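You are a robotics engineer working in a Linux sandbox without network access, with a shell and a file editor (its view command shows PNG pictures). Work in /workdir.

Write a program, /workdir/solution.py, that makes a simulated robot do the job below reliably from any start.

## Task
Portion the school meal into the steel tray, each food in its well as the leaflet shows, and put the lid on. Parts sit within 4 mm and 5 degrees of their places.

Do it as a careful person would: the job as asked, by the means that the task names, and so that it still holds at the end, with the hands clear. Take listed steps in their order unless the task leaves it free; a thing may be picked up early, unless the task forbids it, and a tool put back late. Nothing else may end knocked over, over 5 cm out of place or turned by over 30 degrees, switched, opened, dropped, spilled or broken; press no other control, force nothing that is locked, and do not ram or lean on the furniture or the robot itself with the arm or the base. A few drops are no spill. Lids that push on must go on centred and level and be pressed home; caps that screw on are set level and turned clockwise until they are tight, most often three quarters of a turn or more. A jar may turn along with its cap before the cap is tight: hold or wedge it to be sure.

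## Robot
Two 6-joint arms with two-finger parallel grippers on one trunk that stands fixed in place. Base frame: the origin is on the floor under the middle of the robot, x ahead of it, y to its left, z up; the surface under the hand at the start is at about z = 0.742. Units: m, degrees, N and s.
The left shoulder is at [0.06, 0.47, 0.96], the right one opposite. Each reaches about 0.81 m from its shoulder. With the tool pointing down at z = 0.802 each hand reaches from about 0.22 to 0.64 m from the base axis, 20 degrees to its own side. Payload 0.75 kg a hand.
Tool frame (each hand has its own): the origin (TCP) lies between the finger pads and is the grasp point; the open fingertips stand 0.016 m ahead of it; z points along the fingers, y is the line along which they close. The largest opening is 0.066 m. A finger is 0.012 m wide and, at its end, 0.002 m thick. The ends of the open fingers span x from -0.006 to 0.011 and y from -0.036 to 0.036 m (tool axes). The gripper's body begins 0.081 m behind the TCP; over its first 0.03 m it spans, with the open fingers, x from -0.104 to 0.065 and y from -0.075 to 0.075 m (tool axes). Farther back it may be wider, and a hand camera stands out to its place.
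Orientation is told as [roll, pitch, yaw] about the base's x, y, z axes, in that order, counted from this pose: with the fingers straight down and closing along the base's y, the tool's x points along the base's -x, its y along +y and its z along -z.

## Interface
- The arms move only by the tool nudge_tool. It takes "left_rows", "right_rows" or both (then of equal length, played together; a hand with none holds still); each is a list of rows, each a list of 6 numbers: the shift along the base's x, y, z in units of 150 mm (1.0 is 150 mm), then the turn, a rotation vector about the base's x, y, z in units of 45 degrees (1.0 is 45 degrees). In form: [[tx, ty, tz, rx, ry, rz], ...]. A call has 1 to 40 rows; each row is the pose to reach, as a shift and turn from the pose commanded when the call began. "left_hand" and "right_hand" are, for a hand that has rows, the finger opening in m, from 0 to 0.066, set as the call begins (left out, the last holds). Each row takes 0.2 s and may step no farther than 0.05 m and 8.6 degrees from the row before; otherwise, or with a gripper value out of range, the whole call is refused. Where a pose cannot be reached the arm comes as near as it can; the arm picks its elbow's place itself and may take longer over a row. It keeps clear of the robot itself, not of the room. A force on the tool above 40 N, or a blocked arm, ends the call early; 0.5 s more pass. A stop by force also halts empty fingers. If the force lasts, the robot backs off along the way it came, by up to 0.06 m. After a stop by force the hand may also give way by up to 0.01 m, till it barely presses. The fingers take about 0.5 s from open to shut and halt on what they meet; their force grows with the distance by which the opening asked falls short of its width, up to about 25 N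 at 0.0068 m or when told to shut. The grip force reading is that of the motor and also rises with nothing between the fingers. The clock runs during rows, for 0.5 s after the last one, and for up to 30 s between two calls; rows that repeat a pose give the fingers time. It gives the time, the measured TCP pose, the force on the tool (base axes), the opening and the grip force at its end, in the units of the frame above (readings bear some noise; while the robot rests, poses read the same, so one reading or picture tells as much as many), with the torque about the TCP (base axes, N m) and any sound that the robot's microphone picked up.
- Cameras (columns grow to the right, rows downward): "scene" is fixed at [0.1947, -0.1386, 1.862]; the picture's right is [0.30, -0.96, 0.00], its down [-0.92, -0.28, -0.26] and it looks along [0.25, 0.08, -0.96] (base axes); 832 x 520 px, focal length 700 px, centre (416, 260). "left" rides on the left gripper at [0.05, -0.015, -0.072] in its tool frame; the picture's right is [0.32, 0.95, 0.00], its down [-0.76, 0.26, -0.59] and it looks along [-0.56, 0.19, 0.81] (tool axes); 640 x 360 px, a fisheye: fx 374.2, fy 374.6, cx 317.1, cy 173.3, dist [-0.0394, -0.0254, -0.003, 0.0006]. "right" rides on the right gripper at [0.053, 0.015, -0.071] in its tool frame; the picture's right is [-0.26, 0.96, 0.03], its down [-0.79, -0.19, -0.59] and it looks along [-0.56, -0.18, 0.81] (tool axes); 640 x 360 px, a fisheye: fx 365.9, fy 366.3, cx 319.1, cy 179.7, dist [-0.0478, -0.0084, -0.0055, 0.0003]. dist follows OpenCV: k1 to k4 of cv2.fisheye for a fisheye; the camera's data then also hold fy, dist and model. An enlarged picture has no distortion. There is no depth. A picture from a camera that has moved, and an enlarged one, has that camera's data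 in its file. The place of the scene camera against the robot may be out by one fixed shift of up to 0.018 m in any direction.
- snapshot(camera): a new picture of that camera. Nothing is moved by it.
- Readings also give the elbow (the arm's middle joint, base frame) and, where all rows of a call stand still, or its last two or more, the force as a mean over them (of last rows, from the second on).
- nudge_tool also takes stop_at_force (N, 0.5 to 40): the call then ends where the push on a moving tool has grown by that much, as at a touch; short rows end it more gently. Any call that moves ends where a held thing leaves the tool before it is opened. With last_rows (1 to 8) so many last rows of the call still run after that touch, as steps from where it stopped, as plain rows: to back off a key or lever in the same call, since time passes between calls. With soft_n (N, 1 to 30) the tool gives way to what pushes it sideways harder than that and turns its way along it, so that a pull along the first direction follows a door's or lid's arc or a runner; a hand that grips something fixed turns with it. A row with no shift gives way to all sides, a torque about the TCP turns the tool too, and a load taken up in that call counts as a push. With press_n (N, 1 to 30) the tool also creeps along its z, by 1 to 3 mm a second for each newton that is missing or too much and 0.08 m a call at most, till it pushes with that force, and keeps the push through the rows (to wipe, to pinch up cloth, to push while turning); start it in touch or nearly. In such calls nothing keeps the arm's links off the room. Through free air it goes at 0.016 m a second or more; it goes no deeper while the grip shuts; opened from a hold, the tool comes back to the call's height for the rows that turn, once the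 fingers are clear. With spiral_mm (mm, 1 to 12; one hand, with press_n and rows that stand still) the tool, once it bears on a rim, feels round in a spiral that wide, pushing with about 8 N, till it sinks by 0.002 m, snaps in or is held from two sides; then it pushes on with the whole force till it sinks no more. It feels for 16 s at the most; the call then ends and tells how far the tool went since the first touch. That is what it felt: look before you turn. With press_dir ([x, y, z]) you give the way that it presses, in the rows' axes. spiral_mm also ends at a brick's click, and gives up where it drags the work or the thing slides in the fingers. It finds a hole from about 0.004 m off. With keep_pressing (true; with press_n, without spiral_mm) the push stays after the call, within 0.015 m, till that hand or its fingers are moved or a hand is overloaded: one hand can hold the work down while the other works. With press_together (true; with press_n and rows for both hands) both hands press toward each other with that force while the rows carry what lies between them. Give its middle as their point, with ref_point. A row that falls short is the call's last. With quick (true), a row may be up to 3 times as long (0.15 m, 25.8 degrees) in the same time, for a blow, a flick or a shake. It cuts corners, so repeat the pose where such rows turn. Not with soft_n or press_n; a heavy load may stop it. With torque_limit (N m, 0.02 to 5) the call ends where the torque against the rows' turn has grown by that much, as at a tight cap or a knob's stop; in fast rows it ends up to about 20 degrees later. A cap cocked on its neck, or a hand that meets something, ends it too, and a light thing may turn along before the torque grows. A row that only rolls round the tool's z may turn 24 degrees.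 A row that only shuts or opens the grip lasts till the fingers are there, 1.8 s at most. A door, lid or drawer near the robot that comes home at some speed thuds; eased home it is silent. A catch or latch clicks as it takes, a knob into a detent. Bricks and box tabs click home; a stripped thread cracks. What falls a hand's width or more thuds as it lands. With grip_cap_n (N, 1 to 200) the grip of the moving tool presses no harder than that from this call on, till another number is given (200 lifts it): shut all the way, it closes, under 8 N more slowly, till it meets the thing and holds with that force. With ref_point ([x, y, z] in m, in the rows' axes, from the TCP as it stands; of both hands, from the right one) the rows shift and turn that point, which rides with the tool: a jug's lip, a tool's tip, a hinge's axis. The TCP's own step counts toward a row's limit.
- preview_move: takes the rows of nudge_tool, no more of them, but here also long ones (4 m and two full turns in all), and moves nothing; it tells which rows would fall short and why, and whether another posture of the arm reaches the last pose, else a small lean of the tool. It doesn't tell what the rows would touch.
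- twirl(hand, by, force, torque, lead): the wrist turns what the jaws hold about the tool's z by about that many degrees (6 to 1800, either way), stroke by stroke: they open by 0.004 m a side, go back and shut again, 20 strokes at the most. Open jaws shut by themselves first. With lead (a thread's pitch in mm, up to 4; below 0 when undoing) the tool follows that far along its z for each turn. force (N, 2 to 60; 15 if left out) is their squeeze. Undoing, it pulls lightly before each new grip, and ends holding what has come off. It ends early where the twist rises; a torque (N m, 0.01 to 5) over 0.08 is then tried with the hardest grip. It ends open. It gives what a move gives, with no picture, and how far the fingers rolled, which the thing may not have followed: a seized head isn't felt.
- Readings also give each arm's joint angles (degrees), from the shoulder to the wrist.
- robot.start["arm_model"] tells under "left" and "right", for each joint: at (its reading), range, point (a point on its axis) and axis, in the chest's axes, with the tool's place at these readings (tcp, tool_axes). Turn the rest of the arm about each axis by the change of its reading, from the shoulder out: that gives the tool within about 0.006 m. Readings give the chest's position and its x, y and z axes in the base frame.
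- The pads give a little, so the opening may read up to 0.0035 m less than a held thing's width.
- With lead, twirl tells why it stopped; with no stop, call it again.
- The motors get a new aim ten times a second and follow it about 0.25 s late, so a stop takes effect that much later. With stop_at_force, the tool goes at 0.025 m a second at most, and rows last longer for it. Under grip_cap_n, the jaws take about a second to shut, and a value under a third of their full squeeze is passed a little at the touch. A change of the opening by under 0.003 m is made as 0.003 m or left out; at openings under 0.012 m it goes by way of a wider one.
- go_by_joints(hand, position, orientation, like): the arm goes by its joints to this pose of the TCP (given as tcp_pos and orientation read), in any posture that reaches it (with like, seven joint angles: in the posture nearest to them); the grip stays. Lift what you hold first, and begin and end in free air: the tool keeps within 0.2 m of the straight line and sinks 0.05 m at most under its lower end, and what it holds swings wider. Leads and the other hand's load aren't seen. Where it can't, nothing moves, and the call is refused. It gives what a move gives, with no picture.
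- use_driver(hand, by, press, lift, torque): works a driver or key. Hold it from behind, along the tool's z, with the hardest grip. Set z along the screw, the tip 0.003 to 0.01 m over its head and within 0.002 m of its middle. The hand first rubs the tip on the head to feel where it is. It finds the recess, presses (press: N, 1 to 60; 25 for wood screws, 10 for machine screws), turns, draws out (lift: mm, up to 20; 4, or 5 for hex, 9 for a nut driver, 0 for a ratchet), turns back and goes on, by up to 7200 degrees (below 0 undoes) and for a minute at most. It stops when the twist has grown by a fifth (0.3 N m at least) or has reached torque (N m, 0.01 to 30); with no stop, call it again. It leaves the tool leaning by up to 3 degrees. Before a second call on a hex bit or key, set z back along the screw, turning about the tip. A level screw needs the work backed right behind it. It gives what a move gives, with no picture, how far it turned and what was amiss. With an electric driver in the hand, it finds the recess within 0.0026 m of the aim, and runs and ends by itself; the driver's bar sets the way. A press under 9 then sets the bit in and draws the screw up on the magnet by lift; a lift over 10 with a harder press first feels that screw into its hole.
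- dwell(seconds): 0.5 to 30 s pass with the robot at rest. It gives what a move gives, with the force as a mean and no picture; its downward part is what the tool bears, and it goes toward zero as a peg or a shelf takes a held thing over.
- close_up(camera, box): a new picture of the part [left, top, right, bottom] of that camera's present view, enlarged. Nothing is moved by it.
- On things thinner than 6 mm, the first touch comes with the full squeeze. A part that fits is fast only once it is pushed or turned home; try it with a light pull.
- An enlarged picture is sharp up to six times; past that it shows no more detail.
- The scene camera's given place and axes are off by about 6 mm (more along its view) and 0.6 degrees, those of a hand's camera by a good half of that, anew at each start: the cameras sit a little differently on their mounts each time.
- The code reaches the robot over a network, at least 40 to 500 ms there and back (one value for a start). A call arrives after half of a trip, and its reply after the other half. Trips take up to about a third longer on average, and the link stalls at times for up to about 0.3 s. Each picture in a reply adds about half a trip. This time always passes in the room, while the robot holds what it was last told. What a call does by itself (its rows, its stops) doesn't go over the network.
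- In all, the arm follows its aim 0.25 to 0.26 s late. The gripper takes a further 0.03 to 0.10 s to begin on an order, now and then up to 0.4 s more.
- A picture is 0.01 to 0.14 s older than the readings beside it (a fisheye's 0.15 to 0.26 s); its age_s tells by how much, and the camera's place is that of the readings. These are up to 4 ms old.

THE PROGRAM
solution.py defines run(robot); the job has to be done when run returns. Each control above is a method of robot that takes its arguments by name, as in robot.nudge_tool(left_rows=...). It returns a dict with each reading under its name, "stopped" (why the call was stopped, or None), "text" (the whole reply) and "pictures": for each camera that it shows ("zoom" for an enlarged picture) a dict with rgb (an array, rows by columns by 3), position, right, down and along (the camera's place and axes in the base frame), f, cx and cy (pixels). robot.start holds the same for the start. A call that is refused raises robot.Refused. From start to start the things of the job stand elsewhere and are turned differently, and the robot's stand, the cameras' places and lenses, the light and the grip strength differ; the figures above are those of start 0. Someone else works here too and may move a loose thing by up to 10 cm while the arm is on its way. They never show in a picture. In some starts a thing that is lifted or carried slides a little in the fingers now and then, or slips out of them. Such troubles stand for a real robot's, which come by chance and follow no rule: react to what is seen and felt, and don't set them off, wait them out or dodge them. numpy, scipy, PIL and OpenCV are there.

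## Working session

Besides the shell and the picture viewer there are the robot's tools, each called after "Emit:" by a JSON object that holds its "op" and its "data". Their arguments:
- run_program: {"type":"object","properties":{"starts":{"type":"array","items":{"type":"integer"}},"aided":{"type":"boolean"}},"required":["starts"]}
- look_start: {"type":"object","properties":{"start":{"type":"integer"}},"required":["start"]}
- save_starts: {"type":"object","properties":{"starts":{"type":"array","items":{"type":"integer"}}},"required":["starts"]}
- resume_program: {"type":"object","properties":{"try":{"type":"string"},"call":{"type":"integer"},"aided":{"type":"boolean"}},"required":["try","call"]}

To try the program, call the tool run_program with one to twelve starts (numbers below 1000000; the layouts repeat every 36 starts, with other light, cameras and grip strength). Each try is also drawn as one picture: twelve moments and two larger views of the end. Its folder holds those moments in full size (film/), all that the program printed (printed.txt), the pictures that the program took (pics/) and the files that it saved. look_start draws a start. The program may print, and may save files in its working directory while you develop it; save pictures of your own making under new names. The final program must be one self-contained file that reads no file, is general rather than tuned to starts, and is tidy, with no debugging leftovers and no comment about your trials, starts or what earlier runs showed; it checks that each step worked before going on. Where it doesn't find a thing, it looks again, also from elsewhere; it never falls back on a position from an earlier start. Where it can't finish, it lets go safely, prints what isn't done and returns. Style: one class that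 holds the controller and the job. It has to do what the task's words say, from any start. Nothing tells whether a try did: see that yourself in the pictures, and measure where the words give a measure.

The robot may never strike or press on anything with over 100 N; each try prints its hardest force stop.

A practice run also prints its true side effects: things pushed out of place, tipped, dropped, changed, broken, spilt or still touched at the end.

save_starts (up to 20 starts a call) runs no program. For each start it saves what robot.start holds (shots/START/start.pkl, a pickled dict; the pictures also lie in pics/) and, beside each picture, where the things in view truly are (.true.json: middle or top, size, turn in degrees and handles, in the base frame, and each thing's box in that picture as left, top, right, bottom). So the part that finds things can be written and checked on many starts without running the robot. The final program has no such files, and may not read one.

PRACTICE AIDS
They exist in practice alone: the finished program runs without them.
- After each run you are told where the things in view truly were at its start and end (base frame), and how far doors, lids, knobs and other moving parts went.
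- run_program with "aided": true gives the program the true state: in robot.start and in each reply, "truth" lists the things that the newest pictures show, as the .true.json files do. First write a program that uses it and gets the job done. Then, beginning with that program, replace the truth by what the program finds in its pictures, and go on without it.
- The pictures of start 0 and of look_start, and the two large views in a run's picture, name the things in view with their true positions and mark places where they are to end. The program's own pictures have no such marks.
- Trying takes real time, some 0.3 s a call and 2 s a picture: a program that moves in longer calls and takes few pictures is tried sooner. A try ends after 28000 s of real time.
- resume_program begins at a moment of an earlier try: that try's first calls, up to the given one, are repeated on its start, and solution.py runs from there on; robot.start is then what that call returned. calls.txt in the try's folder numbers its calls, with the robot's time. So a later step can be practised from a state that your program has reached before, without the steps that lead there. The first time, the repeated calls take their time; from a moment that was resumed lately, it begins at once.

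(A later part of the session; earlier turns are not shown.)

```bash
cd /workdir && cat src/h_run.py && cat src/b_things.py
```

```text
    # ------------------------------------------------------------------------------- the job

    def set_up(self):
        views = self.calibrate()
        self.find_vessels(views)
        near = [view for view in views + self.inspect('right', middle_of(self.tray), 0.23)
                if view.camera != 'scene']
        spread = (0.004, 0.004, 0.006, 0, 0, 1, 0.02)
        tray = fit(self.tray, steep_views(near, self.tray), spread, 0.006, [self.lid])
        self.find_vessels(views, tray.pose[2, 3])
        self.say('tray', tray.pose[2, 3], tray.scale, tray.match, self.true(tray)['size'][1] / 0.285 if self.true(tray) else 0) #DEV
        self.tray = tray
        self.pan_home = self.pan.pose

    def served(self, course, limit=1.0):
        """Whether a course lies in its place; covered food need only meet the task's own limit."""
        place = self.place_of(course)
        return any(misfit(food, place) < (1 if self.covered(food) else limit)
                   for food in self.foods if food.kind == MENU[course][0])

    def serve(self, course):
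        """Brings one food to its place, and sets it again while it lies there too inexactly.

        Tells whether it already lay right."""
        kind, allowance = MENU[course][0], np.zeros(2)
        limits = [0.75, 0.52, 0.56, 0.64, 0.74, 0.9]  # of the misfit: as found, after each setting
        for moves in range(14):
            if self.served(course, limits[0]):
                return moves == 0
            if len(limits) == 1:
                break
            place = self.place_of(course)
            taken = [self.place_of(other) for other in range(len(MENU)) if other != course]
            wanted = [food for food in self.foods if food.kind == kind
                      and all(misfit(food, pose) > 1.4 for pose in taken)]
            wanted = [food for food in wanted if norm((food.pose - place)[:3, 3]) < 0.04] or wanted
            way = self.find_way(wanted, course)
            if way:
                way.goal, again = shift(*allowance) @ way.goal, lies_in(way.food, self.tray)
                self.transfer(way)
                if lies_in(self.foods[-1], self.tray):
                    limits.pop(0)
                    miss = (self.place_of(course) - self.foods[-1].pose)[:2, 3]
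                    allowance = np.clip(allowance + 0.4 * again * miss, -0.0015, 0.0015)
        raise RuntimeError(f'the {kind} does not lie in its place')

    def find_way(self, wanted, course):
        """The next transfer toward serving one of these foods; None if a vessel was moved."""
        def best_move():
            return cheapest([self.plan_move(food, self.place_of(course)) for food in wanted])
        way = best_move()
        if way.cost > 2 * AWKWARD and fallen(wanted[0]):
            way = cheapest([way, self.plan_turning(wanted[0], self.place_of(course))])
            if np.isfinite(way.cost):
                return way
        if way.cost > AWKWARD:
            paths = self.slide_paths(self.pan, PAN_TURNS)
            if self.improve(self.pan, paths, self.fetching_costs(paths[:, -1], wanted),
                            lambda: best_move().cost, 12):
                return self.find_in_pan()
            way = cheapest([way, self.plan_room(wanted, self.place_of(course))])
        if way.cost > 2 * AWKWARD:
            paths = self.slide_paths(self.tray, TRAY_TURNS)
            if self.improve(self.tray, paths, self.serving_costs(paths[:, -1], [course]),
                            lambda: best_move().cost):
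                return None
        if not np.isfinite(way.cost):
            raise RuntimeError(f'no way was found to serve the {MENU[course][0]}')
        return way

    def portion(self):
        """Serves what isn't yet served, and leaves the pan at home and the tray fit for the lid."""
        self.survey()
        for _ in range(3):
            if not self.place_tray():
                break
        for course in range(len(MENU)):
            self.serve(course)
        for _ in range(3):  # setting one thing right may have stirred another
            self.return_pan()
            if self.lid_cost() > 2 * AWKWARD:
                self.improve(self.tray, self.slide_paths(self.tray, TRAY_TURNS), 0, self.lid_cost)
            self.survey()
            if all([self.serve(course) for course in range(len(MENU))]):
                break

    def return_pan(self):
        for _ in range(3):
            turned = abs(yaw_of(inv(self.pan.pose) @ self.pan_home))
            if misfit(self.pan, self.pan_home) < 5 and turned < 18:
                return
            self.refind('left', self.pan)
            self.slide(self.pan, np.array(between(self.pan.pose, self.pan_home, 8)))
        raise RuntimeError('the pan is not back in its place')

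    def pack(self):
        """Fills and covers the tray; the meal is checked anew before each try at the lid."""
        self.refind('right', self.lid)
        if not lies_in(self.lid, self.tray):
            self.portion()
            views = self.refind('right', self.lid)
            self.confirm(self.tray)
            self.refind('right', self.tray)
            way = self.way_under_lid(views)
            self.fetch_lid(way)
            self.lower_lid(way)

    def withdraw(self):
        """Sets down what is still held, lets go, and takes both hands away from the work."""
        for hand in HANDS:
            held, self.held[hand] = self.held[hand], None
            if held and self.gap(hand) > 0.002:
                points = carry(self.pose(hand), np.r_[body(held), hand_points(self.gap(hand))])
                room = np.min(points[:, 2] - self.charts[MARGINS.index(0)][cells(points)] / 1000)
                self.glide(hand, shift(z=-max(room, 0)) @ self.pose(hand))
            if self.skyline is not None and not self.parked(hand):
                self.set_fingers(hand, max(self.gap(hand) + 0.008, 0.035))
                self.park(hand)
                self.jump(hand, self.parking[hand])

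    def persist(self, step, tries):
        """Does a step, beginning it anew after any trouble; tells whether it got done."""
        for _ in range(tries):
            try:
                self.withdraw()
                step()
                return True
            except (RuntimeError, ValueError, IndexError, cv2.error, self.robot.Refused) as trouble:
                print(f'Trouble: {trouble}')
                self.mishaps.append(self.errand)
        return False

    def run(self):
        ready = self.persist(self.set_up, 3)
        covered = ready and self.persist(self.pack, 15)
        steps = [(f'serving the {kind}', ready and self.served(course))
                 for course, (kind, *_) in enumerate(MENU)]
        steps += [('putting the lid on', covered),
                  ('pressing the lid home', covered and self.persist(self.press_lid, 4)),
                  ('putting the pan back', not ready or self.persist(self.return_pan, 3)),
                  ('clearing the hands', self.persist(self.withdraw, 3))]
        undone = [name for name, done in steps if not done]
        print('Not done: ' + ', '.join(undone) if undone else 'The meal is packed.')

# ------------------------------------------------------------------------------------ things
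# Shapes are written in millimetres at nominal size, round the middle of the thing's foot. The
# tray's x points to its three dots and its y to the small wells.

def ring(half_x, half_y, radius, z, x=0.0, y=0.0):
    """A level rectangle with rounded corners."""
    quarter, angle = np.radians(grid((0, 90, 180, 270), np.linspace(0, 90, 7)))
    corner = np.sign(np.c_[np.cos(quarter + 0.7), np.sin(quarter + 0.7)])
    flat = (corner * [half_x - radius, half_y - radius] + [x, y]
            + radius * np.c_[np.cos(quarter + angle), np.sin(quarter + angle)])
    return np.c_[flat, np.full(len(flat), z)] / 1000


def disc(radius, z, x=0.0, y=0.0):
    return ring(radius, radius, radius, z, x, y)


def slab(half_outline, *layers):
    """An outline that is symmetric about x, at each of several (height, size) layers."""
    return np.array([(size * x, side * size * y, z) for x, y in half_outline
                     for side in (-1, 1) for z, size in layers]) / 1000


def loaf(z, *sections):
    """A body along x, given by the x, y, half width and half height of its cross sections."""
    angle = np.radians(np.arange(0, 360, 22.5))
    across = np.c_[0 * angle, np.cos(angle), np.sin(angle)]
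    across /= norm(across, 3, axis=1, keepdims=True)
    return np.vstack([across * [0, wide, high] + [x, y, z] for x, y, wide, high in sections]) / 1000


# Half sizes, corner radius and middle of each well at the rim.
WELLS = [(42.4, 41.0, 18, -89.3, 51.8), (42.4, 41.0, 18, 0, 51.8), (42.4, 41.0, 18, 89.3, 51.8),
         (48.6, 48.6, 48.6, -82.9, -44.2), (79.4, 49.0, 19, 52.0, -43.9)]
RIM, WELL_FLOOR, WELL_TAPER, DIVIDER = 0.045, 0.004, 0.0088, 0.0079
PAN_FLOOR, PAN_RIM = 0.0043, 0.023
LID_FOOT = 0.0475  # over the table, on its stand
RIND = [(-30.3, 0), (-26.3, 23.3)]
WORK_AREA = (0.55, -0.15, 0.742), (0.42, 0.75)  # middle and half size

# A thing is a list of convex outlines, each with the way in which its inside differs from the
# outside; CONTRAST gives that as weights of red, green and blue.
CONTRAST = {'steel': (1, -1, 0), 'blue': (0, -1, 1), 'warm': (1, 0, -1),
            'dark': (-0.1, -0.1, -0.1), 'bright': (0.25, 0.25, 0.25), 'orange': (1, -0.5, -0.5)}
SHAPES = {
    'tray': [(np.r_[ring(141.8, 103.1, 16, 46), ring(141.8, 103.1, 16, 44)], 'steel')]
    + [(ring(a, b, r, 45, x, y), 'dark') for a, b, r, x, y in WELLS]
    + [(disc(3.8, 46.5, 137.6, y), 'orange') for y in (-11.6, 0, 11.6)],
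    'lid': [(np.r_[ring(147, 108.6, 21, 0), ring(147, 108.6, 21, 6),
                   ring(141.7, 103.2, 14, 15)], 'steel'), (disc(19.5, 15.5), 'orange')],
    'pan': [(np.r_[ring(160, 145, 29, 20.5), ring(145.7, 130.7, 15, 0)], 'blue')],
    'rice': [(np.r_[disc(21.6, 0), disc(22.9, 29.5), disc(17.6, 37.5)], 'warm'),
             (disc(17.6, 37.5), 'bright')],
    'corn': [(np.r_[disc(22.6, 0), disc(23.8, 33.8)], 'warm'), (disc(23.5, 33.8), 'warm'),
             (disc(10, 35.5), 'warm')],
    'tempeh': [(np.r_[ring(26, 14.5, 8, 0), ring(31, 19.6, 10.4, 6.4), ring(31, 19.6, 10.4, 9.6),
                      ring(29.2, 17.5, 7.8, 12.9), ring(25, 13.5, 8, 16)], 'warm')],
    'melon': [(slab([*rind, (29.1, 17)], (low, 1), (22.7, 1)), 'warm') for rind, low in (
        (RIND, 0), (RIND, 22.6), ([(-25.2, 0), (-22.3, 22)], 22.6))],
    'drumstick': [(loaf(15.2, (-33.6, -1.2, 4, 3), (-31.5, -0.7, 12, 6), (-27, -0.4, 17.8, 13.3),
                        (-20, 0.2, 22.6, 14.3), (-12, -0.6, 22.3, 15.2), (-3, 0.1, 20.3, 15),
                        (9, 2.3, 15, 14), (21, 1.8, 7.1, 4.5)), 'warm'),
                  (loaf(14.3, (18, 1, 6.8, 6), (28, 1, 6.8, 6), (31.5, 1, 5.2, 5),
                        (35, 1, 1.5, 1.5)), 'warm')]}
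# The least turn after which a thing is as before (15 stands for any), and the foods' colours.
PERIOD = {'tray': 360, 'lid': 180, 'pan': 180,
          'rice': 15, 'corn': 15, 'tempeh': 180, 'melon': 360, 'drumstick': 360}
COLOUR = {'rice': (200, 196, 188), 'corn': (200, 175, 85), 'tempeh': (170, 130, 75),
          'melon': (190, 85, 85), 'drumstick': (120, 85, 58)}
GLARE = 220  # brighter colours may have been clipped by the camera
# The least share of a food's outline that must lie on edges; less will do for rice against steel.
RECOGNISED, FAINT = 0.58, 0.45


def thing_at(kind, pose, scale=1.0):
    """A thing; its token makes it equal to itself alone."""
    return SimpleNamespace(token=object(), kind=kind, pose=pose, scale=scale, match=0.0, seen=0.0)


def body(thing):
    """All points of a thing's shape, in the base frame."""
    return carry(thing.pose, np.vstack([points for points, _ in SHAPES[thing.kind]]) * thing.scale)


def half_size(thing):
    return np.vstack([points for points, _ in SHAPES[thing.kind]]).max(0) * thing.scale


def middle_of(thing):
    return (thing.pose @ shift(z=half_size(thing)[2] / 2))[:3, 3]


def distance(thing, other):
    return norm(middle_of(thing) - middle_of(other))


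def lies_in(thing, vessel):
    return np.all(np.abs(carry(inv(vessel.pose), middle_of(thing))[0, :2]) < half_size(vessel)[:2])


def fallen(food):
    return food.pose[2, 2] < 0.9


def misfit(thing, pose):
    """How far a thing is from a pose, in multiples of what the task allows.

    Its height, which is seen less well, counts half."""
    change = difference(thing.pose, pose)
    spin = wrap(yaw_of(pose) - yaw_of(thing.pose), PERIOD[thing.kind]) * (PERIOD[thing.kind] > 15)
    tilt = np.degrees(norm(thing.pose[:3, 2] - pose[:3, 2]))
    return max(norm(change[:3] * [1, 1, 0.5]) / 0.004, np.hypot(spin, tilt) / 5)


# ------------------------------------------------------------------------------------ seeing

def without(view, things):
    """A view with these things masked."""
    masked = SimpleNamespace(**{**vars(view), 'mask': view.mask.copy()})
    for thing in things:
        blank_out(masked, body(thing))
    return masked


def likeness(rgb, look):
    """From 0 to 1, how much each pixel has the given look."""
    red, green, blue = np.moveaxis(np.log(rgb + 8), -1, 0)
    score = {'dark': lambda: (4.5 - green) / 10, 'bright': lambda: (green - 4.6) / 10,
             'table': lambda: np.minimum(green - red - 0.13, green - blue + 0.1),
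             'steel': lambda: red - green + 0.14,
             'blue': lambda: np.minimum(blue - green - 0.14, blue - red - 0.35),
             'warm': lambda: 0.5 * (red - blue + 0.25),
             'orange': lambda: red - np.maximum(green, blue) - 0.13}[look]()
    return np.clip(0.5 + 5 * score, 0, 1)


def plan_view(views, middle, half, cell):
    """The views' colours on a level plane round a point, and how far each is to be trusted."""
    x, y = np.meshgrid(*[np.arange(-round(h / cell), round(h / cell) + 1) * cell for h in half],
                       indexing='ij')
    points = np.dstack([x, y, 0 * x]) + middle
    layers = []
    for view in views:
        pixels, sight = project(view, points), view.pose[:3, 3] - points
        trust = sample(view.mask, pixels) * (sight[..., 2] / norm(sight, axis=2)) ** 3
        layers.append((sample(view.rgb, pixels), trust.astype(np.float32)))
    return SimpleNamespace(points=points, cell=cell, layers=layers)


def evidence(plan, look):
    total = sum(trust * likeness(rgb, look) for rgb, trust in plan.layers)
    return (total + 0.01) / (sum(trust for _, trust in plan.layers) + 0.02)


def search(plan, thing, yaws):
    """For each yaw and each cell of a plan view, how well a thing's outlines would fit there."""
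    side = int(norm(body(thing)[:, :2], axis=1).max() / plan.cell) + 6
    stamps = {}
    for points, look in SHAPES[thing.kind]:
        inside = np.zeros((2 * side + 1,) * 2, np.uint8)
        corners = carry(thing.pose, points * thing.scale)[:, 1::-1] / plan.cell + side
        cv2.fillConvexPoly(inside, cv2.convexHull((16 * corners).astype(np.int32)), 1, shift=4)
        stamps[look] = np.maximum(stamps.get(look, 0), inside.astype(np.float32))
    scores = np.zeros((len(yaws),) + plan.points.shape[:2], np.float32)
    for look, inside in stamps.items():
        stamp = inside - cv2.GaussianBlur(inside, None, 2)
        stamp *= {'dark': 4, 'orange': 0.3}.get(look, 1) / np.maximum(stamp, 0).sum()
        seen = evidence(plan, look)
        for score, yaw in zip(scores, yaws):
            spin = cv2.getRotationMatrix2D((side, side), float(yaw), 1)
            score += cv2.filter2D(seen, -1, cv2.warpAffine(stamp, spin, stamp.shape))
    return scores


def outline(view, thing, spacing):
    """Points on a thing's outlines in one view, their outward directions and their contrasts."""
    hulls, found = [], []
    for points, look in SHAPES[thing.kind]:
        pixels = project(view, carry(thing.pose, points * thing.scale)).astype(np.float32)
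        loop = cv2.convexHull(pixels, returnPoints=False).ravel()
        loop = np.r_[loop, loop[0]]
        sides = np.diff(points[loop], axis=0)
        ends = np.cumsum(norm(sides, axis=1) + 1e-9)
        along = np.linspace(0, ends[-1], max(int(ends[-1] / spacing), 12), endpoint=False) + 1e-4
        i = np.searchsorted(ends, along)
        back = (ends[i] - along) / (norm(sides[i], axis=1) + 1e-9)
        outward = np.diff(pixels[loop], axis=0)[i, ::-1] * [1, -1]
        found.append(np.c_[points[loop[i + 1]] - sides[i] * back[:, None],
                           outward / (norm(outward, axis=1, keepdims=True) + 1e-9),
                           np.tile(CONTRAST[look], (len(i), 1))])
        hulls.append(pixels[loop])
    if thing.kind == 'drumstick':
        for i, hull in enumerate(hulls[::-1]):
            pixels = project(view, carry(thing.pose, found[i][:, :3] * thing.scale))
            found[i] = found[i][[cv2.pointPolygonTest(hull, tuple(p), False) < 0 for p in pixels]]
    return np.hsplit(np.vstack(found), [3, 5])


def adjusted(thing, change):
    """A thing shifted, turned about its middle, and scaled."""
    middle = shift(z=half_size(thing)[2] / 2)
    return thing_at(thing.kind, displaced(thing.pose @ middle, change[:6]) @ inv(middle),
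                    thing.scale + change[6])


def edge_profiles(view, thing, spread, offsets):
    """Edge strength across the outline, and how far each unit of spread would move the outline."""
    points, outward, weights = outline(view, thing, 0.003 if half_size(thing)[0] < 0.1 else 0.007)
    placed = [carry(t.pose, points * t.scale)
              for t in [thing] + [adjusted(thing, 0.01 * change) for change in np.diag(spread)]]
    pixels = project(view, np.array(placed))
    pixel_size = (norm(rays(view, pixels[0] + outward) - rays(view, pixels[0]), axis=1)
                  * norm(placed[0] - view.pose[:3, 3], axis=1))
    slopes = 100 * np.sum((pixels[1:] - pixels[0]) * outward, 2).T * pixel_size[:, None]
    taps = pixels[0][:, None] + outward[:, None] * (offsets / pixel_size[:, None])[..., None]
    along = (outward[:, ::-1] * [0.0005, -0.0005] / pixel_size[:, None])[:, None]
    colours = np.mean([sample(view.rgb, taps + step * along) for step in range(-2, 3)], 0)
    blur = max(1.3, 0.6 * np.median(pixel_size) / (offsets[1] - offsets[0]))

    def fall(profile):
        return -2.5 * blur * ndimage.gaussian_filter1d(profile, blur, 1, order=1, mode='nearest')
    if thing.kind in COLOUR:  # steel mirrors the food's own colour, so any change counts
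        change = fall(np.log(colours + 12))
        edges = norm(1.5 * change - 0.92 * change.mean(2, keepdims=True), axis=2)
        edges -= ndimage.gaussian_filter1d(edges, 4 * blur, mode='nearest')
    else:
        light = np.minimum(colours.mean((1, 2)), colours[:, -len(offsets) // 3:].mean((1, 2))) + 15
        edges = fall(np.sum(colours * weights[:, None], 2) / light[:, None])
    clear = ndimage.minimum_filter1d(sample(view.mask, taps), int(4 * blur) + 1)
    visible = clear[:, len(offsets) // 2] > 0
    return (edges * clear)[visible], slopes[visible], pixel_size[visible], [visible.mean()]


def fit(thing, views, spread, reach, hidden_by=()):
    """Moves a thing's model onto its outlines in the views.

    spread tells how unsure x, y, z, the three turns and the scale are, and reach how far off the
    outlines may be. The result's match is the share of the outline in view that lies on an edge,
    and its seen how many whole outlines' worth were in view."""
    spread, state, views = np.array(spread), np.zeros(7), [without(v, hidden_by) for v in views]
    for stage, span in enumerate(np.maximum(reach * np.array([1, 0.6, 0.35, 0.2, 0.1]), 0.0025)):
        offsets = np.linspace(-1.3, 1.3, 53) * span
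        now = adjusted(thing, state * spread)
        profiles = [edge_profiles(view, now, spread, offsets) for view in views]
        if sum(len(profile[0]) for profile in profiles) < 8:
            return thing_at(thing.kind, thing.pose, thing.scale)
        edges, slopes, pixel_size, seen = map(np.concatenate, zip(*profiles))
        strength, rows = np.tanh(np.maximum(edges, 0) / 0.2), np.arange(len(edges))
        if stage == 0:
            steps = np.zeros((15 * 15 * 9, 7))
            steps[:, [0, 1, 5]] = np.transpose(grid(*[np.linspace(-1, 1, n) for n in (15, 15, 9)]))
            steps *= np.minimum(span / (np.abs(slopes).max(0) + 1e-9), 2.5)
            taps = np.clip(steps @ slopes.T / (offsets[1] - offsets[0]) + 26.5, 0, 52).astype(int)
            worth = ndimage.maximum_filter1d(strength, 5)[rows, taps].mean(1)
            state += steps[np.argmax(worth - 0.003 * np.sum(steps ** 2, 1))]
            continue
        peaks = strength * (edges == ndimage.maximum_filter1d(edges, 7))
        best = np.argmax(peaks * np.exp(-2 * (offsets / span) ** 2), 1)
        found, noise = offsets[best], np.hypot(span / 6, 0.6 * pixel_size)
        step = np.zeros(7)
        for slack in (3, 2, 1.5, 1, 1):
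            miss = (found - slopes @ step) / noise / slack
            weighted = slopes.T * peaks[rows, best] / noise ** 2 / (1 + miss ** 2 / 2) ** 2 / 4
            step = np.linalg.solve(weighted @ slopes + np.eye(7), weighted @ found - state)
        state += step
    result = adjusted(thing, state * spread)
    close = np.abs(found - slopes @ step) < np.hypot(0.0012, pixel_size)
    result.match, result.seen = np.mean(close & (peaks[rows, best] > 0.25)), seen.sum()
    result.miss = found - slopes @ step #DEV
    return result


def steepness(view, thing):
    """1 for a view from straight above a thing, 0 for one from its side."""
    sight = view.pose[:3, 3] - thing.pose[:3, 3]
    return sight[2] / norm(sight)


def steep_views(views, thing, most=8):
    """The views that show most of a thing from above."""
    def worth(view):
        return sample(view.mask, project(view, body(thing)[None])).mean() * steepness(view, thing)
    return [view for view in sorted(views, key=worth, reverse=True)[:most] if worth(view) > 0.1]


def sightings(kind, scale, views, middle, half, count):
    """The likeliest places of a thing on a level area, each with a few of its likeliest yaws."""
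    thing, large = thing_at(kind, np.eye(4), scale), kind not in COLOUR
    top = half_size(thing)[2] * (1 if large else 0.7)
    plan = plan_view(views, np.add(middle, [0, 0, top]), half, 0.004 if large else 0.002)
    yaws = np.arange(0, PERIOD[kind], 4 if large else 15)
    scores = search(plan, thing, yaws)
    for _ in range(count):
        _, i, j = np.unravel_index(scores.argmax(), scores.shape)
        near = np.s_[:, max(i - 10, 0):i + 11, max(j - 10, 0):j + 11]
        for _ in range(int(yaws[-1] // 90) + 1):
            k, i, j = np.unravel_index(scores[near].argmax(), scores[near].shape)
            scores[near][np.abs(wrap(yaws - yaws[k])) < 50] = -1
            yield thing_at(kind, level(*plan.points[near[1:]][i, j, :2], middle[2], yaws[k]), scale)


def has_sticker(lid, views):
    """Whether any view shows the orange sticker, which tells the lid from the tray."""
    points = carry(lid.pose, np.r_[disc(6, 15.5), disc(13, 15.5)])[None]
    return any(np.median(likeness(sample(view.rgb, project(view, points)), 'orange')) > 0.7
               for view in views)


def locate(kind, scales, views, middle, half, unsure=(0.0, 0.0), hidden_by=(), enough=0.52):
    """Finds the tray, lid or pan; None if it fails. unsure is the spread of height and scale."""
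    found = []
    for scale in scales:
        for thing in sightings(kind, scale, views, middle, half, 3):
            chosen = steep_views(views, thing)
            for reach in (0.022, 0.008):
                thing = fit(thing, chosen, (0.01, 0.01, unsure[0], 0, 0, 3, unsure[1]), reach,
                            hidden_by)
            genuine = kind != 'lid' or has_sticker(thing, chosen)
            found.append((genuine * thing.match * min(thing.seen / 1.2, 1), thing))
    worth, best = max(found, key=lambda option: option[0])
    return best if worth > enough else None


def tint_angle(rgb, kind):
    """The angle between the tint of these colours and that of a kind of food."""
    seen, wanted = (np.log((colour + 1.0) / (colour[..., 1:2] + 1)) + [0, 0.25, 0]
                    for colour in (np.minimum(rgb, GLARE), np.array(COLOUR[kind])))
    return np.degrees(np.arccos(seen @ wanted / (norm(seen, axis=-1) * norm(wanted) + 1e-6)))


def off_colour(food, views):
    """How far the tint that is seen at a food's place is from the one that it should have."""
    points = middle_of(food) + np.dstack(grid(*[np.linspace(-0.009, 0.009, 4)] * 3))
    seen = [sample(view.rgb, project(view, points))[sample(view.mask, project(view, points)) > 0]
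            for view in views]
    return tint_angle(np.median(np.vstack(seen + [[0, 9, 0]]), 0), food.kind)


def patches(kind, views, middle, half, heights=(0,)):
    """Points round a middle at which the views show a patch of a food's colour, clearest first."""
    points, scores = [], []
    for height in heights:
        plan = plan_view(views, np.add(middle, [0, 0, height]), half, 0.003)
        alike = sum(trust * np.exp(-(tint_angle(rgb, kind) / 22) ** 2)
                    * np.minimum(rgb[..., 0] / COLOUR[kind][0], 1) for rgb, trust in plan.layers)
        alike /= sum(trust for _, trust in plan.layers) + 0.01
        spot, surround = (ndimage.gaussian_filter(alike, width) for width in (3.5, 10))
        scores.append(spot - 0.6 * surround)
        points.append(plan.points)
    scores = np.array(scores)
    peaks = (scores == ndimage.maximum_filter(scores, 13)) & (scores > 0.05)
    return np.array(points)[peaks][np.argsort(-scores[peaks])]


def rated(food, views):
    """A food whose match is mostly taken view by view, as cameras may disagree by millimetres."""
    singly = [fit(food, [view], (0.002, 0.002, 0, 0, 0, 0, 0), 0.005) for view in views]
    match = np.average([one.match for one in singly], weights=[one.seen + 1e-6 for one in singly])
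    food.match += 0.75 * (match - food.match)
    return food


def tumbled(kind, scale, views, point, table):
    """The best fit of a food that lies in any attitude near a point; upright ones are favoured."""
    options = []
    for foot, yaw in product((WELL_FLOOR, PAN_RIM, RIM), range(0, PERIOD[kind], 24)):
        options.append((thing_at(kind, level(*point[:2], table + foot, yaw), scale), 0))
    for tilt, toward, yaw in product((45, 90), range(0, 360, 45), range(0, PERIOD[kind], 45)):
        food = thing_at(kind, turn('z', toward) @ turn('y', tilt) @ turn('z', yaw), scale)
        food.pose = shift(*point - middle_of(food)) @ food.pose
        options.append((food, 12))
    for reach, keep in ((0.016, 30), (0.012, 12), (0.007, 5), (0.004, 1)):
        options = [(fit(food, views, (0.006, 0.006, 0.006, tilt, tilt, 12, 0), reach), tilt)
                   for food, tilt in options]
        options = sorted(options, key=lambda option: option[1] / 200 - option[0].match)[:keep]
    return rated(options[0][0], views)


def find_foods(kinds, scale, views, middle, half):
    """As many as can be found of these foods, standing on a level area."""
    options, taken, kinds = [], [], list(kinds)
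    for kind in dict.fromkeys(kinds):
        for food in sightings(kind, scale, views, middle, half, 14):
            tint = off_colour(food, views)
            if tint < 45:
                for reach in (0.01, 0.004):
                    food = fit(food, views, (0.005, 0.005, 0.001, 0, 0, 8, 0), reach)
                worth = rated(food, views).match * min(food.seen / 0.7, 1) - tint / 150
                options.append((worth, food))
    for worth, food in sorted(options, key=lambda option: -option[0]):
        alone = all(distance(food, other) > 0.025 for other in taken)
        if worth > RECOGNISED and food.kind in kinds and alone:
            kinds.remove(food.kind)
            taken.append(food)
    return taken
```

```bash
cd /workdir && cat src/a_head.py && cat dev/sub.py && cat b.sh f.sh q.sh
```

```text
"""Portions the school meal into the steel tray and puts the lid on.

Lengths are in metres and angles in degrees. Poses are 4 x 4 matrices in the base frame; a hand's
pose is that of the point midway between its fingertips.
"""
from collections import Counter
from itertools import combinations, product
from types import SimpleNamespace

import cv2
import numpy as np
from scipy import ndimage
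from scipy.spatial.transform import Rotation

inv, norm = np.linalg.inv, np.linalg.norm


# ---------------------------------------------------------------------------------- geometry

def shift(x=0.0, y=0.0, z=0.0):
    """Translation; arrays give a stack of them."""
    step = np.stack(np.broadcast_arrays(x, y, z), -1)
    pose = np.tile(np.eye(4), step.shape[:-1] + (1, 1))
    pose[..., :3, 3] = step
    return pose


def turn(axis, degrees):
    """Rotation about 'x', 'y' or 'z'; an array gives a stack of them."""
    angle = np.radians(degrees)
    i, j = {'x': (1, 2), 'y': (2, 0), 'z': (0, 1)}[axis]
    pose = np.tile(np.eye(4), np.shape(angle) + (1, 1))
    pose[..., i, i] = pose[..., j, j] = np.cos(angle)
    pose[..., j, i], pose[..., i, j] = np.sin(angle), -np.sin(angle)
    return pose


def frame(position, rotation):
    pose = shift(*position)
    pose[:3, :3] = rotation.as_matrix()
    return pose


def level(x, y, z, yaw):
    return shift(x, y, z) @ turn('z', yaw)


def yaw_of(pose):
    return np.degrees(np.arctan2(pose[..., 1, 0], pose[..., 0, 0]))


def wrap(angle, period=360.0):
    return (angle + period / 2) % period - period / 2


def carry(pose, points):
    """Points moved by a pose, or by each of a stack of poses."""
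    return points @ np.swapaxes(pose[..., :3, :3], -1, -2) + pose[..., None, :3, 3]


def difference(start, end):
    """Shift and rotation vector, in base axes, that lead from one pose to another."""
    spin = Rotation.from_matrix(end[:3, :3] @ start[:3, :3].T)
    return np.r_[end[:3, 3] - start[:3, 3], spin.as_rotvec(degrees=True)]


def displaced(pose, change):
    """The inverse of difference."""
    spin = Rotation.from_rotvec(change[3:], degrees=True) * Rotation.from_matrix(pose[:3, :3])
    return frame(pose[:3, 3] + change[:3], spin)


def between(start, end, count):
    """So many poses on the straight way from start to end, without the start."""
    change = difference(start, end)
    return [displaced(start, change * (i + 1) / count) for i in range(count)]


def grid(*axes):
    """All combinations of the values given, as one flat array for each axis."""
    return [a.ravel() for a in np.meshgrid(*axes, indexing='ij')]


# ------------------------------------------------------------------------------------- robot

HANDS = ('left', 'right')
OTHER = {'left': 'right', 'right': 'left'}
SHOULDER = {'left': np.array([0.06, 0.47, 0.96]), 'right': np.array([0.06, -0.47, 0.96])}
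SENSE = {'left': np.array([-1, 1, 1, -1, 1, -1]), 'right': np.ones(6)}
UPPER_ARM, ELBOW_BEND = np.hypot(0.3, 0.06), np.degrees(np.arctan2(0.06, 0.3))
FOREARM, WRIST = 0.3, 0.1997
JOINT_RANGE = np.array([[-165, -95, 15, -165, -99, -166], [165, 67.5, 170, 165, 119, 166]])
JOINT_RESERVE = np.array([9, 2.4, 7, 9, 5.5, 8.5])
GIVE = np.array([0.27, 0.27, 0.27, 0.5, 0.5, 2])  # of each joint, in degrees for a newton metre
TIP = shift(0.0035, 0, 0.016)
TOOL_DOWN = turn('y', 180)
WIDE = 0.066
PARKED, PARKED_BACK = np.array([[-50, -8, 93, 0, 90, -50], [-105, -8, 93, 0, 90, -50]])
ALOFT = np.array([0, -8, 93, 0, 25, 0])
CALIBRATION_POSTURES = np.array([
    [41, -1, 86, 0, 83, -4], [52, 20, 70, -30, 80, -20], [23, 17, 53, 37, 94, 46],
    [49, 32, 46, 12, 94, 12], [40, -39, 111, -42, 59, -102], [-24, -8, 93, 31, 64, -154],
    [-13, 19, 101, 61, 81, -59], [8, 14, 145, 129, 77, -65], [5, -5, 90, 0, 80, 20],
    [25, -10, 88, 25, 70, 125]])
# Expected size of the errors that calibration finds. For each arm: six joint offsets, and the shift
# and turn of its base and of its camera; last, the shift and turn of the scene camera.
ERROR_SIZE = np.repeat([1.2, 3.0, 0.002, 0.6, 0.003, 0.25] * 2 + [0.012, 0.5], 3)


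def forward(hand, joints):
    """TCP pose for the six joint angles."""
    a, b, c, d, e, f = np.moveaxis(joints * SENSE[hand], -1, 0)
    return (shift(*SHOULDER[hand]) @ turn('z', a) @ turn('y', b + ELBOW_BEND) @ shift(z=UPPER_ARM)
            @ turn('y', c - ELBOW_BEND) @ shift(z=FOREARM)
            @ turn('z', d) @ turn('y', e) @ turn('z', f) @ shift(z=WRIST))


def inverse(hand, tcp, flipped=False, longest=UPPER_ARM + FOREARM - 1e-6):
    """Joint angles for a TCP pose; for one out of reach, those that come nearest."""
    x, y, z = np.moveaxis(tcp[..., :3, 3] - WRIST * tcp[..., :3, 2] - SHOULDER[hand], -1, 0)
    span = np.clip(np.sqrt(x * x + y * y + z * z), 0.02, longest)
    a = np.degrees(np.arctan2(y, x))
    rise = np.arccos((UPPER_ARM ** 2 + span ** 2 - FOREARM ** 2) / (2 * UPPER_ARM * span))
    b = np.degrees(np.arctan2(np.hypot(x, y), z) - rise)
    c = np.degrees(np.arccos((span ** 2 - UPPER_ARM ** 2 - FOREARM ** 2)
                             / (2 * UPPER_ARM * FOREARM)))
    m = turn('y', -b - c) @ turn('z', -a) @ tcp
    s = -1 if flipped else 1
    d, e, f = np.degrees([np.arctan2(s * m[..., 1, 2], s * m[..., 0, 2]),
                          s * np.arccos(np.clip(m[..., 2, 2], -1, 1)),
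                          np.arctan2(s * m[..., 2, 1], -s * m[..., 2, 0])])
    return np.stack([a, b - ELBOW_BEND, c + ELBOW_BEND, d, e, f], -1) * SENSE[hand]


def in_range(joints, spare=0.0):
    return np.all((joints > JOINT_RANGE[0] + spare) & (joints < JOINT_RANGE[1] - spare), -1)


def joint_lag(joints):
    """How far each joint's command must lead it against weight, and against friction."""
    forearm = FOREARM * np.sin(np.radians(joints[1] + joints[2]))
    reach = forearm + UPPER_ARM * np.sin(np.radians(joints[1] + ELBOW_BEND))
    return (np.array([0, -2.42 * reach, -2.0 * forearm, 0, 0.05, 0]),
            np.array([0.28, 0.05 + 1.45 * abs(reach), 0.42, 0.1, 0.1, 0.26]))


def finger_points(opening, side, depths):
    """Corners of one finger's cross sections at these distances from its tip."""
    depth, edge, outer = grid(depths, (-1, 1), (0, 1))
    return np.c_[edge * (0.0052 + 0.24 * depth) - 0.04 * depth,
                 side * (opening / 2 + 0.04 * depth + outer * (0.002 + 0.29 * depth)), -depth]


def project(view, points):
    local = carry(inv(view.pose), points)
    return view.centre + view.focal * local[..., :2] / np.maximum(local[..., 2:], 1e-3)


def rays(view, pixels):
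    """Unit rays through pixels, in the camera's axes."""
    ray = np.c_[(pixels - view.centre) / view.focal, np.ones(len(pixels))]
    return ray / norm(ray, axis=1, keepdims=True)


def sample(image, pixels):
    return cv2.remap(image, np.clip(pixels, -9, 9999).astype(np.float32), None, cv2.INTER_LINEAR)


def blank_out(view, points):
    """Clears the part of a view's mask that the convex body with these points covers."""
    points = points[carry(inv(view.pose), points)[:, 2] > 0.01]
    if len(points):
        pixels = np.clip(project(view, points), -9999, 9999).round().astype(np.int32)
        cv2.fillConvexPoly(view.mask, cv2.convexHull(pixels), 0)

def sub(f,a,b):
    f='/workdir/'+(f if '.' in f else 'src/'+f+'.py');s=open(f).read();assert s.count(a)==1,(f,s.count(a),a);open(f,'w').write(s.replace(a,b))
def cut(f,a,b,new):
    """replace from a up to (not including) b"""
    f='/workdir/'+(f if '.' in f else 'src/'+f+'.py');s=open(f).read();assert s.count(a)==1,(f,s.count(a),a);i=s.index(a);j=s.index(b,i+1) if b else len(s);open(f,'w').write(s[:i]+new+s[j:])
#!/bin/sh
cd /workdir; cat src/*.py dev/x0.py dev/$1.py dev/rec.py > solution.py; python -m py_compile solution.py
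#!/bin/sh
cd /workdir; (cat src/*.py | grep -v '#DEV'; printf '\n\ndef run(robot):\n    MealPacker(robot).run()\n') > ${1:-solution.py}; python -m py_compile ${1:-solution.py}
#!/bin/sh
cd /workdir/dev; date; python score.py $(cd ..; ls -d runs/$1*) | grep start; cd ..
for d in runs/$1*; do echo ${d#runs/} $(grep -c ' == ' $d/say.txt) transfers $(grep -c pushed $d/say.txt) pushes $(grep -c ' slide ' $d/say.txt) slides $(grep -c survey $d/say.txt) surveys $(grep -E ' (out|home) ' $d/say.txt | sed -E 's/^[0-9]+ //; s/ tray.*//; s/,//g; s/ -?0.0//g'); grep -E 'TROUBLE' $d/say.txt | cut -c1-100; done
```

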